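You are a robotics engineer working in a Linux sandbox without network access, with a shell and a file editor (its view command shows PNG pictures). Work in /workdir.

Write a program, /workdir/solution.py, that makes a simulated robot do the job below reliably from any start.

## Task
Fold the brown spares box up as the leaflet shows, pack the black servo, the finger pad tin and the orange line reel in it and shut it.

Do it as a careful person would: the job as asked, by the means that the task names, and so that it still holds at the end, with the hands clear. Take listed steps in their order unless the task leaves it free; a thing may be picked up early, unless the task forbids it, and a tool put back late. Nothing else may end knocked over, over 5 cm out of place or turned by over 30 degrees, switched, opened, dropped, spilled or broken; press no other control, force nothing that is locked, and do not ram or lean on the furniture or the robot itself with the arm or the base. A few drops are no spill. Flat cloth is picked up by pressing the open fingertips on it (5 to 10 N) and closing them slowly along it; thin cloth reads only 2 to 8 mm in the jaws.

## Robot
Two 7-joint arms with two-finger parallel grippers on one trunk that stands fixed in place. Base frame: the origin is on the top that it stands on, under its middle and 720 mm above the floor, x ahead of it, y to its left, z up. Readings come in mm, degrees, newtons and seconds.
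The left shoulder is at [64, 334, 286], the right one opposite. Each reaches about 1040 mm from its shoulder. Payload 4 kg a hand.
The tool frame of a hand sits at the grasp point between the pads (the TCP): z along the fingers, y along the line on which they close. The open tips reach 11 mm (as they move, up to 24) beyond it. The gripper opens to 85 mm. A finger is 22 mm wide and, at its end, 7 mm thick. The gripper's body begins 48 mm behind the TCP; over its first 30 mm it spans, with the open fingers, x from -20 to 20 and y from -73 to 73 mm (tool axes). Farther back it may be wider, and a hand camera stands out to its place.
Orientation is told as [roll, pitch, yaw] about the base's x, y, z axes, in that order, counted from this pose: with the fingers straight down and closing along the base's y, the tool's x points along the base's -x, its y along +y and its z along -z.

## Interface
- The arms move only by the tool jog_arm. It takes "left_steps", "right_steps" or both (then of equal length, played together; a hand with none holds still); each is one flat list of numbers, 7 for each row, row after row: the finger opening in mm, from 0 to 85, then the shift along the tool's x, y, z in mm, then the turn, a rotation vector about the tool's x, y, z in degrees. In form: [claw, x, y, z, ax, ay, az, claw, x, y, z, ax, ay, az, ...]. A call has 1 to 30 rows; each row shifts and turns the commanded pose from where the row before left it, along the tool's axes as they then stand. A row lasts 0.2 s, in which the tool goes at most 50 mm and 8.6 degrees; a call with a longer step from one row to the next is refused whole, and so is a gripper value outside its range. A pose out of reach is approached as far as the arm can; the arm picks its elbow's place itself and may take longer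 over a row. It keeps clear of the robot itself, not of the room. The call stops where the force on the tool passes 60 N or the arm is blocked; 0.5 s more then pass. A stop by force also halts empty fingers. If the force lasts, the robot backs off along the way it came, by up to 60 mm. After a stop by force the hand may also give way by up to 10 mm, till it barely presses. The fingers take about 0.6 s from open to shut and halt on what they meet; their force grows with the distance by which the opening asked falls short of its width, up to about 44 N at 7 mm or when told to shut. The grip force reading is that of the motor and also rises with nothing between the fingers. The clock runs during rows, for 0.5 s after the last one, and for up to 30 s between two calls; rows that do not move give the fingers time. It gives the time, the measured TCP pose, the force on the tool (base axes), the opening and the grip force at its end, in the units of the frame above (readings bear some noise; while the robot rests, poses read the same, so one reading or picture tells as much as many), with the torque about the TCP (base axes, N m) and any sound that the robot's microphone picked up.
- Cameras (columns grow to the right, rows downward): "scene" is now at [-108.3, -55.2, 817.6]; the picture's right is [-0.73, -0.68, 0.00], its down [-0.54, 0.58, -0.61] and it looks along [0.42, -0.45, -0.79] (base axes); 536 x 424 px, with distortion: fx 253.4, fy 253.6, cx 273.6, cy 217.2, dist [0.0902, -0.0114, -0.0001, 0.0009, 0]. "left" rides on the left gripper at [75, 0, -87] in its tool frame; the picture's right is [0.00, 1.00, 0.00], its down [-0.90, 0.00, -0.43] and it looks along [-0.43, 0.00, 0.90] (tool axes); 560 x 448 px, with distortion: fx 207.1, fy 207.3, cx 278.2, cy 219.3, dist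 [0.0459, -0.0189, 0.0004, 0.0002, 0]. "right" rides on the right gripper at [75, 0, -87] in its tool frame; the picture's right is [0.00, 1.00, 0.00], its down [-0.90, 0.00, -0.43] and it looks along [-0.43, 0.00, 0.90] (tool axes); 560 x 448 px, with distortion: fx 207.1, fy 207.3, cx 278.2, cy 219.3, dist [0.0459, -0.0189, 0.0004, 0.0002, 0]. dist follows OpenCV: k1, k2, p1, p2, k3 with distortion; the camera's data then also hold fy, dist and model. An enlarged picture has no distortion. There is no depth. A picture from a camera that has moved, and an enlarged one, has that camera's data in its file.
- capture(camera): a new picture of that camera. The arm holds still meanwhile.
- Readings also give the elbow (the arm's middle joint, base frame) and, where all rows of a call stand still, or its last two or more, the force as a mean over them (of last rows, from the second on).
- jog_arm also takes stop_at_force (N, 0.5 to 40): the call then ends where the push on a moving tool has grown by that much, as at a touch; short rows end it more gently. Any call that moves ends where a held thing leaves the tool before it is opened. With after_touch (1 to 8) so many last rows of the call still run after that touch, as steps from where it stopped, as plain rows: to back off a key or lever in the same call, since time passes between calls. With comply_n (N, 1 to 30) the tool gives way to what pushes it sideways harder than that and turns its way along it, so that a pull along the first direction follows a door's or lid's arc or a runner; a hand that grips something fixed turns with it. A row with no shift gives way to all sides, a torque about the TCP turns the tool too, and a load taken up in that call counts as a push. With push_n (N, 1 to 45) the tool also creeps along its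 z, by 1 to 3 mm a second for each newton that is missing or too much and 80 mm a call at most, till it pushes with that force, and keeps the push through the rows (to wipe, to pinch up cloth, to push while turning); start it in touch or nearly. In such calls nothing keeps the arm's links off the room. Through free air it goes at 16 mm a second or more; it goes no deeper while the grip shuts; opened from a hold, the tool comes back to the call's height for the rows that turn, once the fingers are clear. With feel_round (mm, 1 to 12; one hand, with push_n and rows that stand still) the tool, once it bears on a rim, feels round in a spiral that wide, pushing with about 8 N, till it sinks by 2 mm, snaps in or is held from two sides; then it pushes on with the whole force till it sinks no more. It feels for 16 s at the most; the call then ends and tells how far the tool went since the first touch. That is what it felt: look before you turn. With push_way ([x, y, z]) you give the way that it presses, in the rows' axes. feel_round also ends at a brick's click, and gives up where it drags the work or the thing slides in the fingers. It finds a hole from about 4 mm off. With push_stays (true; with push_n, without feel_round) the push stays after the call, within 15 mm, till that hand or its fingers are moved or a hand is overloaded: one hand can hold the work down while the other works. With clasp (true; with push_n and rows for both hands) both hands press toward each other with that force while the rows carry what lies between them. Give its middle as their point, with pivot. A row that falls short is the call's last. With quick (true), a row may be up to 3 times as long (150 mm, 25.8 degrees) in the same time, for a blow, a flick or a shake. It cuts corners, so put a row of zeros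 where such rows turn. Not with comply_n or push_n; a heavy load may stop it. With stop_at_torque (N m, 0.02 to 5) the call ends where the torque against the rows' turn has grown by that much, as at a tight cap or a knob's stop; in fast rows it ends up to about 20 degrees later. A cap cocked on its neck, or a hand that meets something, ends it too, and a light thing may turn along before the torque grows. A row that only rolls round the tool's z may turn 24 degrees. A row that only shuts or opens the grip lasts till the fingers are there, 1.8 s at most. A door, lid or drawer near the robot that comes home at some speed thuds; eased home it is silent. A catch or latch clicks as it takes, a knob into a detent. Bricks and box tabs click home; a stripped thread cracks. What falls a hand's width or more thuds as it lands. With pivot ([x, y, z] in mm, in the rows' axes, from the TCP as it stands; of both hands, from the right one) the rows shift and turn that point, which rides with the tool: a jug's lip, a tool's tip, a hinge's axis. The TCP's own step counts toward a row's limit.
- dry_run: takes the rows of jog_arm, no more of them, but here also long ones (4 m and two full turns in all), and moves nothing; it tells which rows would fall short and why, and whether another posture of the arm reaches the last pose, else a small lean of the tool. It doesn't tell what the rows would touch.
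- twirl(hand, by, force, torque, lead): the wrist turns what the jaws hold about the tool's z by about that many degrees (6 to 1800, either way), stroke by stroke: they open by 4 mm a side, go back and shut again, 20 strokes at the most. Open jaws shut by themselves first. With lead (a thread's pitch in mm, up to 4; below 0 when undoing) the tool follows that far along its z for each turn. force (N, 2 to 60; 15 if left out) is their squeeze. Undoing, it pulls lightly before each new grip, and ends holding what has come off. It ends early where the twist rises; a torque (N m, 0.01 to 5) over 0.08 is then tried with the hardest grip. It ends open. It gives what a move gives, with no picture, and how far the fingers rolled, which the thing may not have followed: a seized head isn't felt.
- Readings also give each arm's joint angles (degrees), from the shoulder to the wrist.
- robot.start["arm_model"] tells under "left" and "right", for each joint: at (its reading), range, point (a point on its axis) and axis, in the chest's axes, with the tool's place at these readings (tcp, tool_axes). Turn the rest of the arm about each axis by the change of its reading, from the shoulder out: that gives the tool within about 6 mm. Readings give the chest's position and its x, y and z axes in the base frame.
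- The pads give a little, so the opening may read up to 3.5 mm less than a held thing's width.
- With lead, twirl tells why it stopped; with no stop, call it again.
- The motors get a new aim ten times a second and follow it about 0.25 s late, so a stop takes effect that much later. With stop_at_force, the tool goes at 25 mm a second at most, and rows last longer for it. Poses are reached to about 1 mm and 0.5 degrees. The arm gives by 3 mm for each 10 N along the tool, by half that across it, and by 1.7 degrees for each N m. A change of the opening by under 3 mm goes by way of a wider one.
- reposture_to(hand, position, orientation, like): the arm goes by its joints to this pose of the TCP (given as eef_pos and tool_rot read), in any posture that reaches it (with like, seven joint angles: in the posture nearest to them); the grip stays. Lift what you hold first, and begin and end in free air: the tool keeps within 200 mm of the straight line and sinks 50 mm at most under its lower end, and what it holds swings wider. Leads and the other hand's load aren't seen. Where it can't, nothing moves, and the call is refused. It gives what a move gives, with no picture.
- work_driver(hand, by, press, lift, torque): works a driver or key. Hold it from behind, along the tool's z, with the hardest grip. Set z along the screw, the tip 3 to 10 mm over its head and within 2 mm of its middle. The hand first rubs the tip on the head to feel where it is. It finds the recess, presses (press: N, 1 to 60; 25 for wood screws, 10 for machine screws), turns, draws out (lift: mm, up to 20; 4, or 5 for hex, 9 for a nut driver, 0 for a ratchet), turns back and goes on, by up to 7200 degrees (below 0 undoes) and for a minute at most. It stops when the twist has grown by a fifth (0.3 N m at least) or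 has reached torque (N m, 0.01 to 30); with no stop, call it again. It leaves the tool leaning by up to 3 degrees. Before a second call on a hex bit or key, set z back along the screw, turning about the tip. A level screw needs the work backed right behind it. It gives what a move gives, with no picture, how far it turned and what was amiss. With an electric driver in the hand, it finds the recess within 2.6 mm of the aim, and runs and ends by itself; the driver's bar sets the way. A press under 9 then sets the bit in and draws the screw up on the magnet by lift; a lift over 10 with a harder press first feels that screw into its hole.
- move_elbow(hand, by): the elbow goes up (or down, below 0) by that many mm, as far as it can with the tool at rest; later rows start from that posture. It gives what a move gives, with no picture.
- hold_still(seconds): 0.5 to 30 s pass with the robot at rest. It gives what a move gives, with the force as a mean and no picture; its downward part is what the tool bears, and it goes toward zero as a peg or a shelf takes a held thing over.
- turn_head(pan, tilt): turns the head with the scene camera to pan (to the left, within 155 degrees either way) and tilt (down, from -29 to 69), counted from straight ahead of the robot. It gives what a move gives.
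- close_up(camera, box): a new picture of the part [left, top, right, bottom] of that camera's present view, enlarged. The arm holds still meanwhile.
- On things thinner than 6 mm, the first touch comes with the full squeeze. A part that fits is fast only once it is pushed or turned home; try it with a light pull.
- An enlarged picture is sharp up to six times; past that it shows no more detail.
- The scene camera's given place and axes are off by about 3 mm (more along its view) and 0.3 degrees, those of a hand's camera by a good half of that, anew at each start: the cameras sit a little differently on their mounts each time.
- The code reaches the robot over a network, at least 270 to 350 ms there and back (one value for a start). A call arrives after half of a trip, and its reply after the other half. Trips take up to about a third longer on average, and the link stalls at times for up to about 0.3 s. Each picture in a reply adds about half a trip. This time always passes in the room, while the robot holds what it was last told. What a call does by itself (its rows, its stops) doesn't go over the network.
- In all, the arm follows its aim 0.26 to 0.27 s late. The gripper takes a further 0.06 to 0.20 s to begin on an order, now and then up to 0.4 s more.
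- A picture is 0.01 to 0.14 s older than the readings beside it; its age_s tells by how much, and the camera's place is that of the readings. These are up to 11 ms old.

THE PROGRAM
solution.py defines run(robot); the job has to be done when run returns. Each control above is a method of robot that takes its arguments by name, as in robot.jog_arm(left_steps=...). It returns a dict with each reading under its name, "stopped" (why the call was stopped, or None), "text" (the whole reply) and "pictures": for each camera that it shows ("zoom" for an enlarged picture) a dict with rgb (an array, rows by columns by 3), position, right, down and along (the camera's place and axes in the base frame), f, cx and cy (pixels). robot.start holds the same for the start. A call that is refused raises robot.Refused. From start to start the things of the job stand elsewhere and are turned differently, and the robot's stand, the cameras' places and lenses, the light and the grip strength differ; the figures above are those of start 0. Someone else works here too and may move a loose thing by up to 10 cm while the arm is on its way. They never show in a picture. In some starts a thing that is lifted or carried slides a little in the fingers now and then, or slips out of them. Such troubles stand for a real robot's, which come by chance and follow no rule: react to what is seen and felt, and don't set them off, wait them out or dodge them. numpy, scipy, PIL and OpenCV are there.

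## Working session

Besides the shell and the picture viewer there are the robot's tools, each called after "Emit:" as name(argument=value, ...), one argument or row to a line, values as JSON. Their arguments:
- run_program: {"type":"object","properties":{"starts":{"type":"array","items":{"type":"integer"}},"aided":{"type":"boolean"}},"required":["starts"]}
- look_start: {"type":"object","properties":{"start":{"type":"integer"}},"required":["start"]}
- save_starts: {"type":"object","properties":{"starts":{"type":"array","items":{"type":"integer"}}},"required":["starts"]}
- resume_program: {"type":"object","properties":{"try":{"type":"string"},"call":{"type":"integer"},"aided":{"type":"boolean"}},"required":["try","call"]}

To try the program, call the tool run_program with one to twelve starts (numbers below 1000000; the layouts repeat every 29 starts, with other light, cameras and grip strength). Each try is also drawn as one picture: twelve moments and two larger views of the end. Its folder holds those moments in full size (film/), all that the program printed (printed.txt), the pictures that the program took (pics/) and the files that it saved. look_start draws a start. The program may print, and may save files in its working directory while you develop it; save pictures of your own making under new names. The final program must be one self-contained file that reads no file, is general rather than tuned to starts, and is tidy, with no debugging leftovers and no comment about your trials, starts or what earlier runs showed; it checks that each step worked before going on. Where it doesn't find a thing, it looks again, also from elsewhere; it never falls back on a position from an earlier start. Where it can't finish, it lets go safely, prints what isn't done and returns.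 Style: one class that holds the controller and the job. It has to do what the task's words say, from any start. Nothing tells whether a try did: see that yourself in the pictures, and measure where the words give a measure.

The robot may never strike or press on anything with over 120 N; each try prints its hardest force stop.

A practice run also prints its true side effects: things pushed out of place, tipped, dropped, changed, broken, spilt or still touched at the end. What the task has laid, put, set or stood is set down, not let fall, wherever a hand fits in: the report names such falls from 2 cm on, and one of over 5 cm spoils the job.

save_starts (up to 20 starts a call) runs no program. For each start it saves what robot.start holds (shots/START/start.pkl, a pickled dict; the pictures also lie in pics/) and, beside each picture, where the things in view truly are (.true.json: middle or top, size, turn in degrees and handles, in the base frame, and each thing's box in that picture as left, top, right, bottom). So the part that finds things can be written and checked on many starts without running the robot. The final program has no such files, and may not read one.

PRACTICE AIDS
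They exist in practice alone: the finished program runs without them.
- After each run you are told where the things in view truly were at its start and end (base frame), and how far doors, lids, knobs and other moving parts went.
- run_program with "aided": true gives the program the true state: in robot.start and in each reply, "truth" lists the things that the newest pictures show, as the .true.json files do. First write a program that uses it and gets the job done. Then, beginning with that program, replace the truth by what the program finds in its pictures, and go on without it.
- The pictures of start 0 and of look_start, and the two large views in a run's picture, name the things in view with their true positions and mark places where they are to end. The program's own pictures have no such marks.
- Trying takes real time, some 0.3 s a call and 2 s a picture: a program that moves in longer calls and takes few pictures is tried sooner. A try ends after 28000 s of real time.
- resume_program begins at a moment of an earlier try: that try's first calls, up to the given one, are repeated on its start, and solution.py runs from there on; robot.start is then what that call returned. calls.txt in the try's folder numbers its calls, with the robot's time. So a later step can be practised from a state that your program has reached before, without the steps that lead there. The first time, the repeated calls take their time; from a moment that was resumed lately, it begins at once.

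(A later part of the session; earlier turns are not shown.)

View /tmp/m3.png

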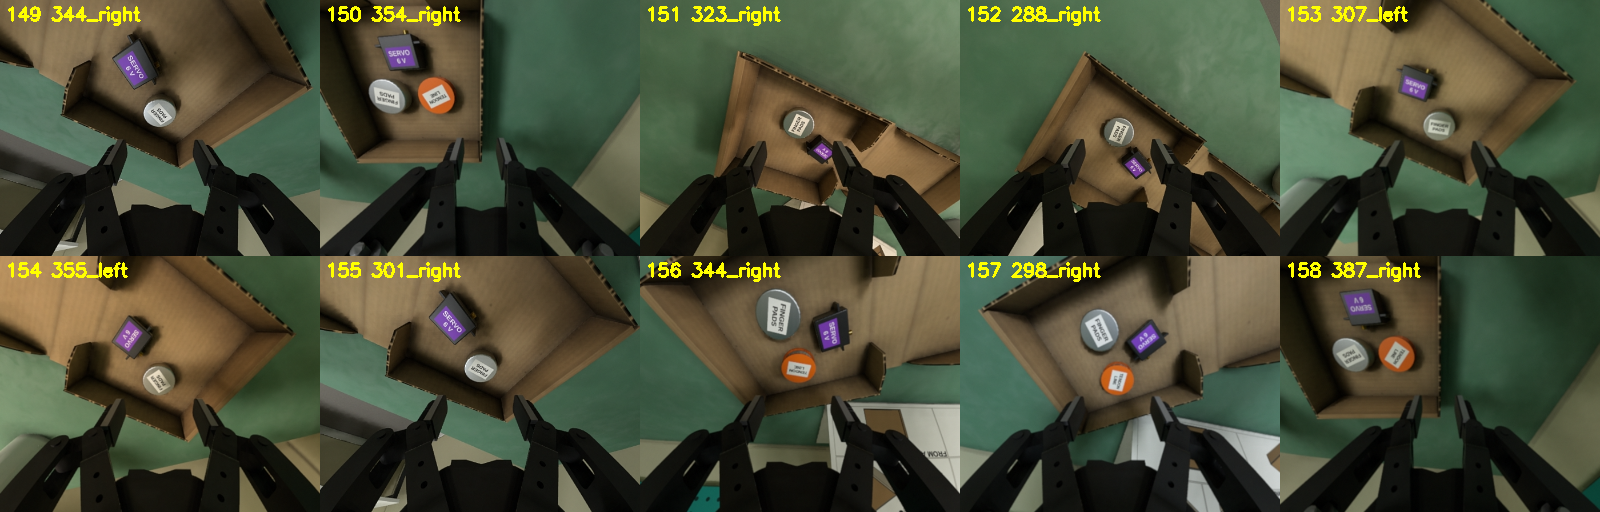

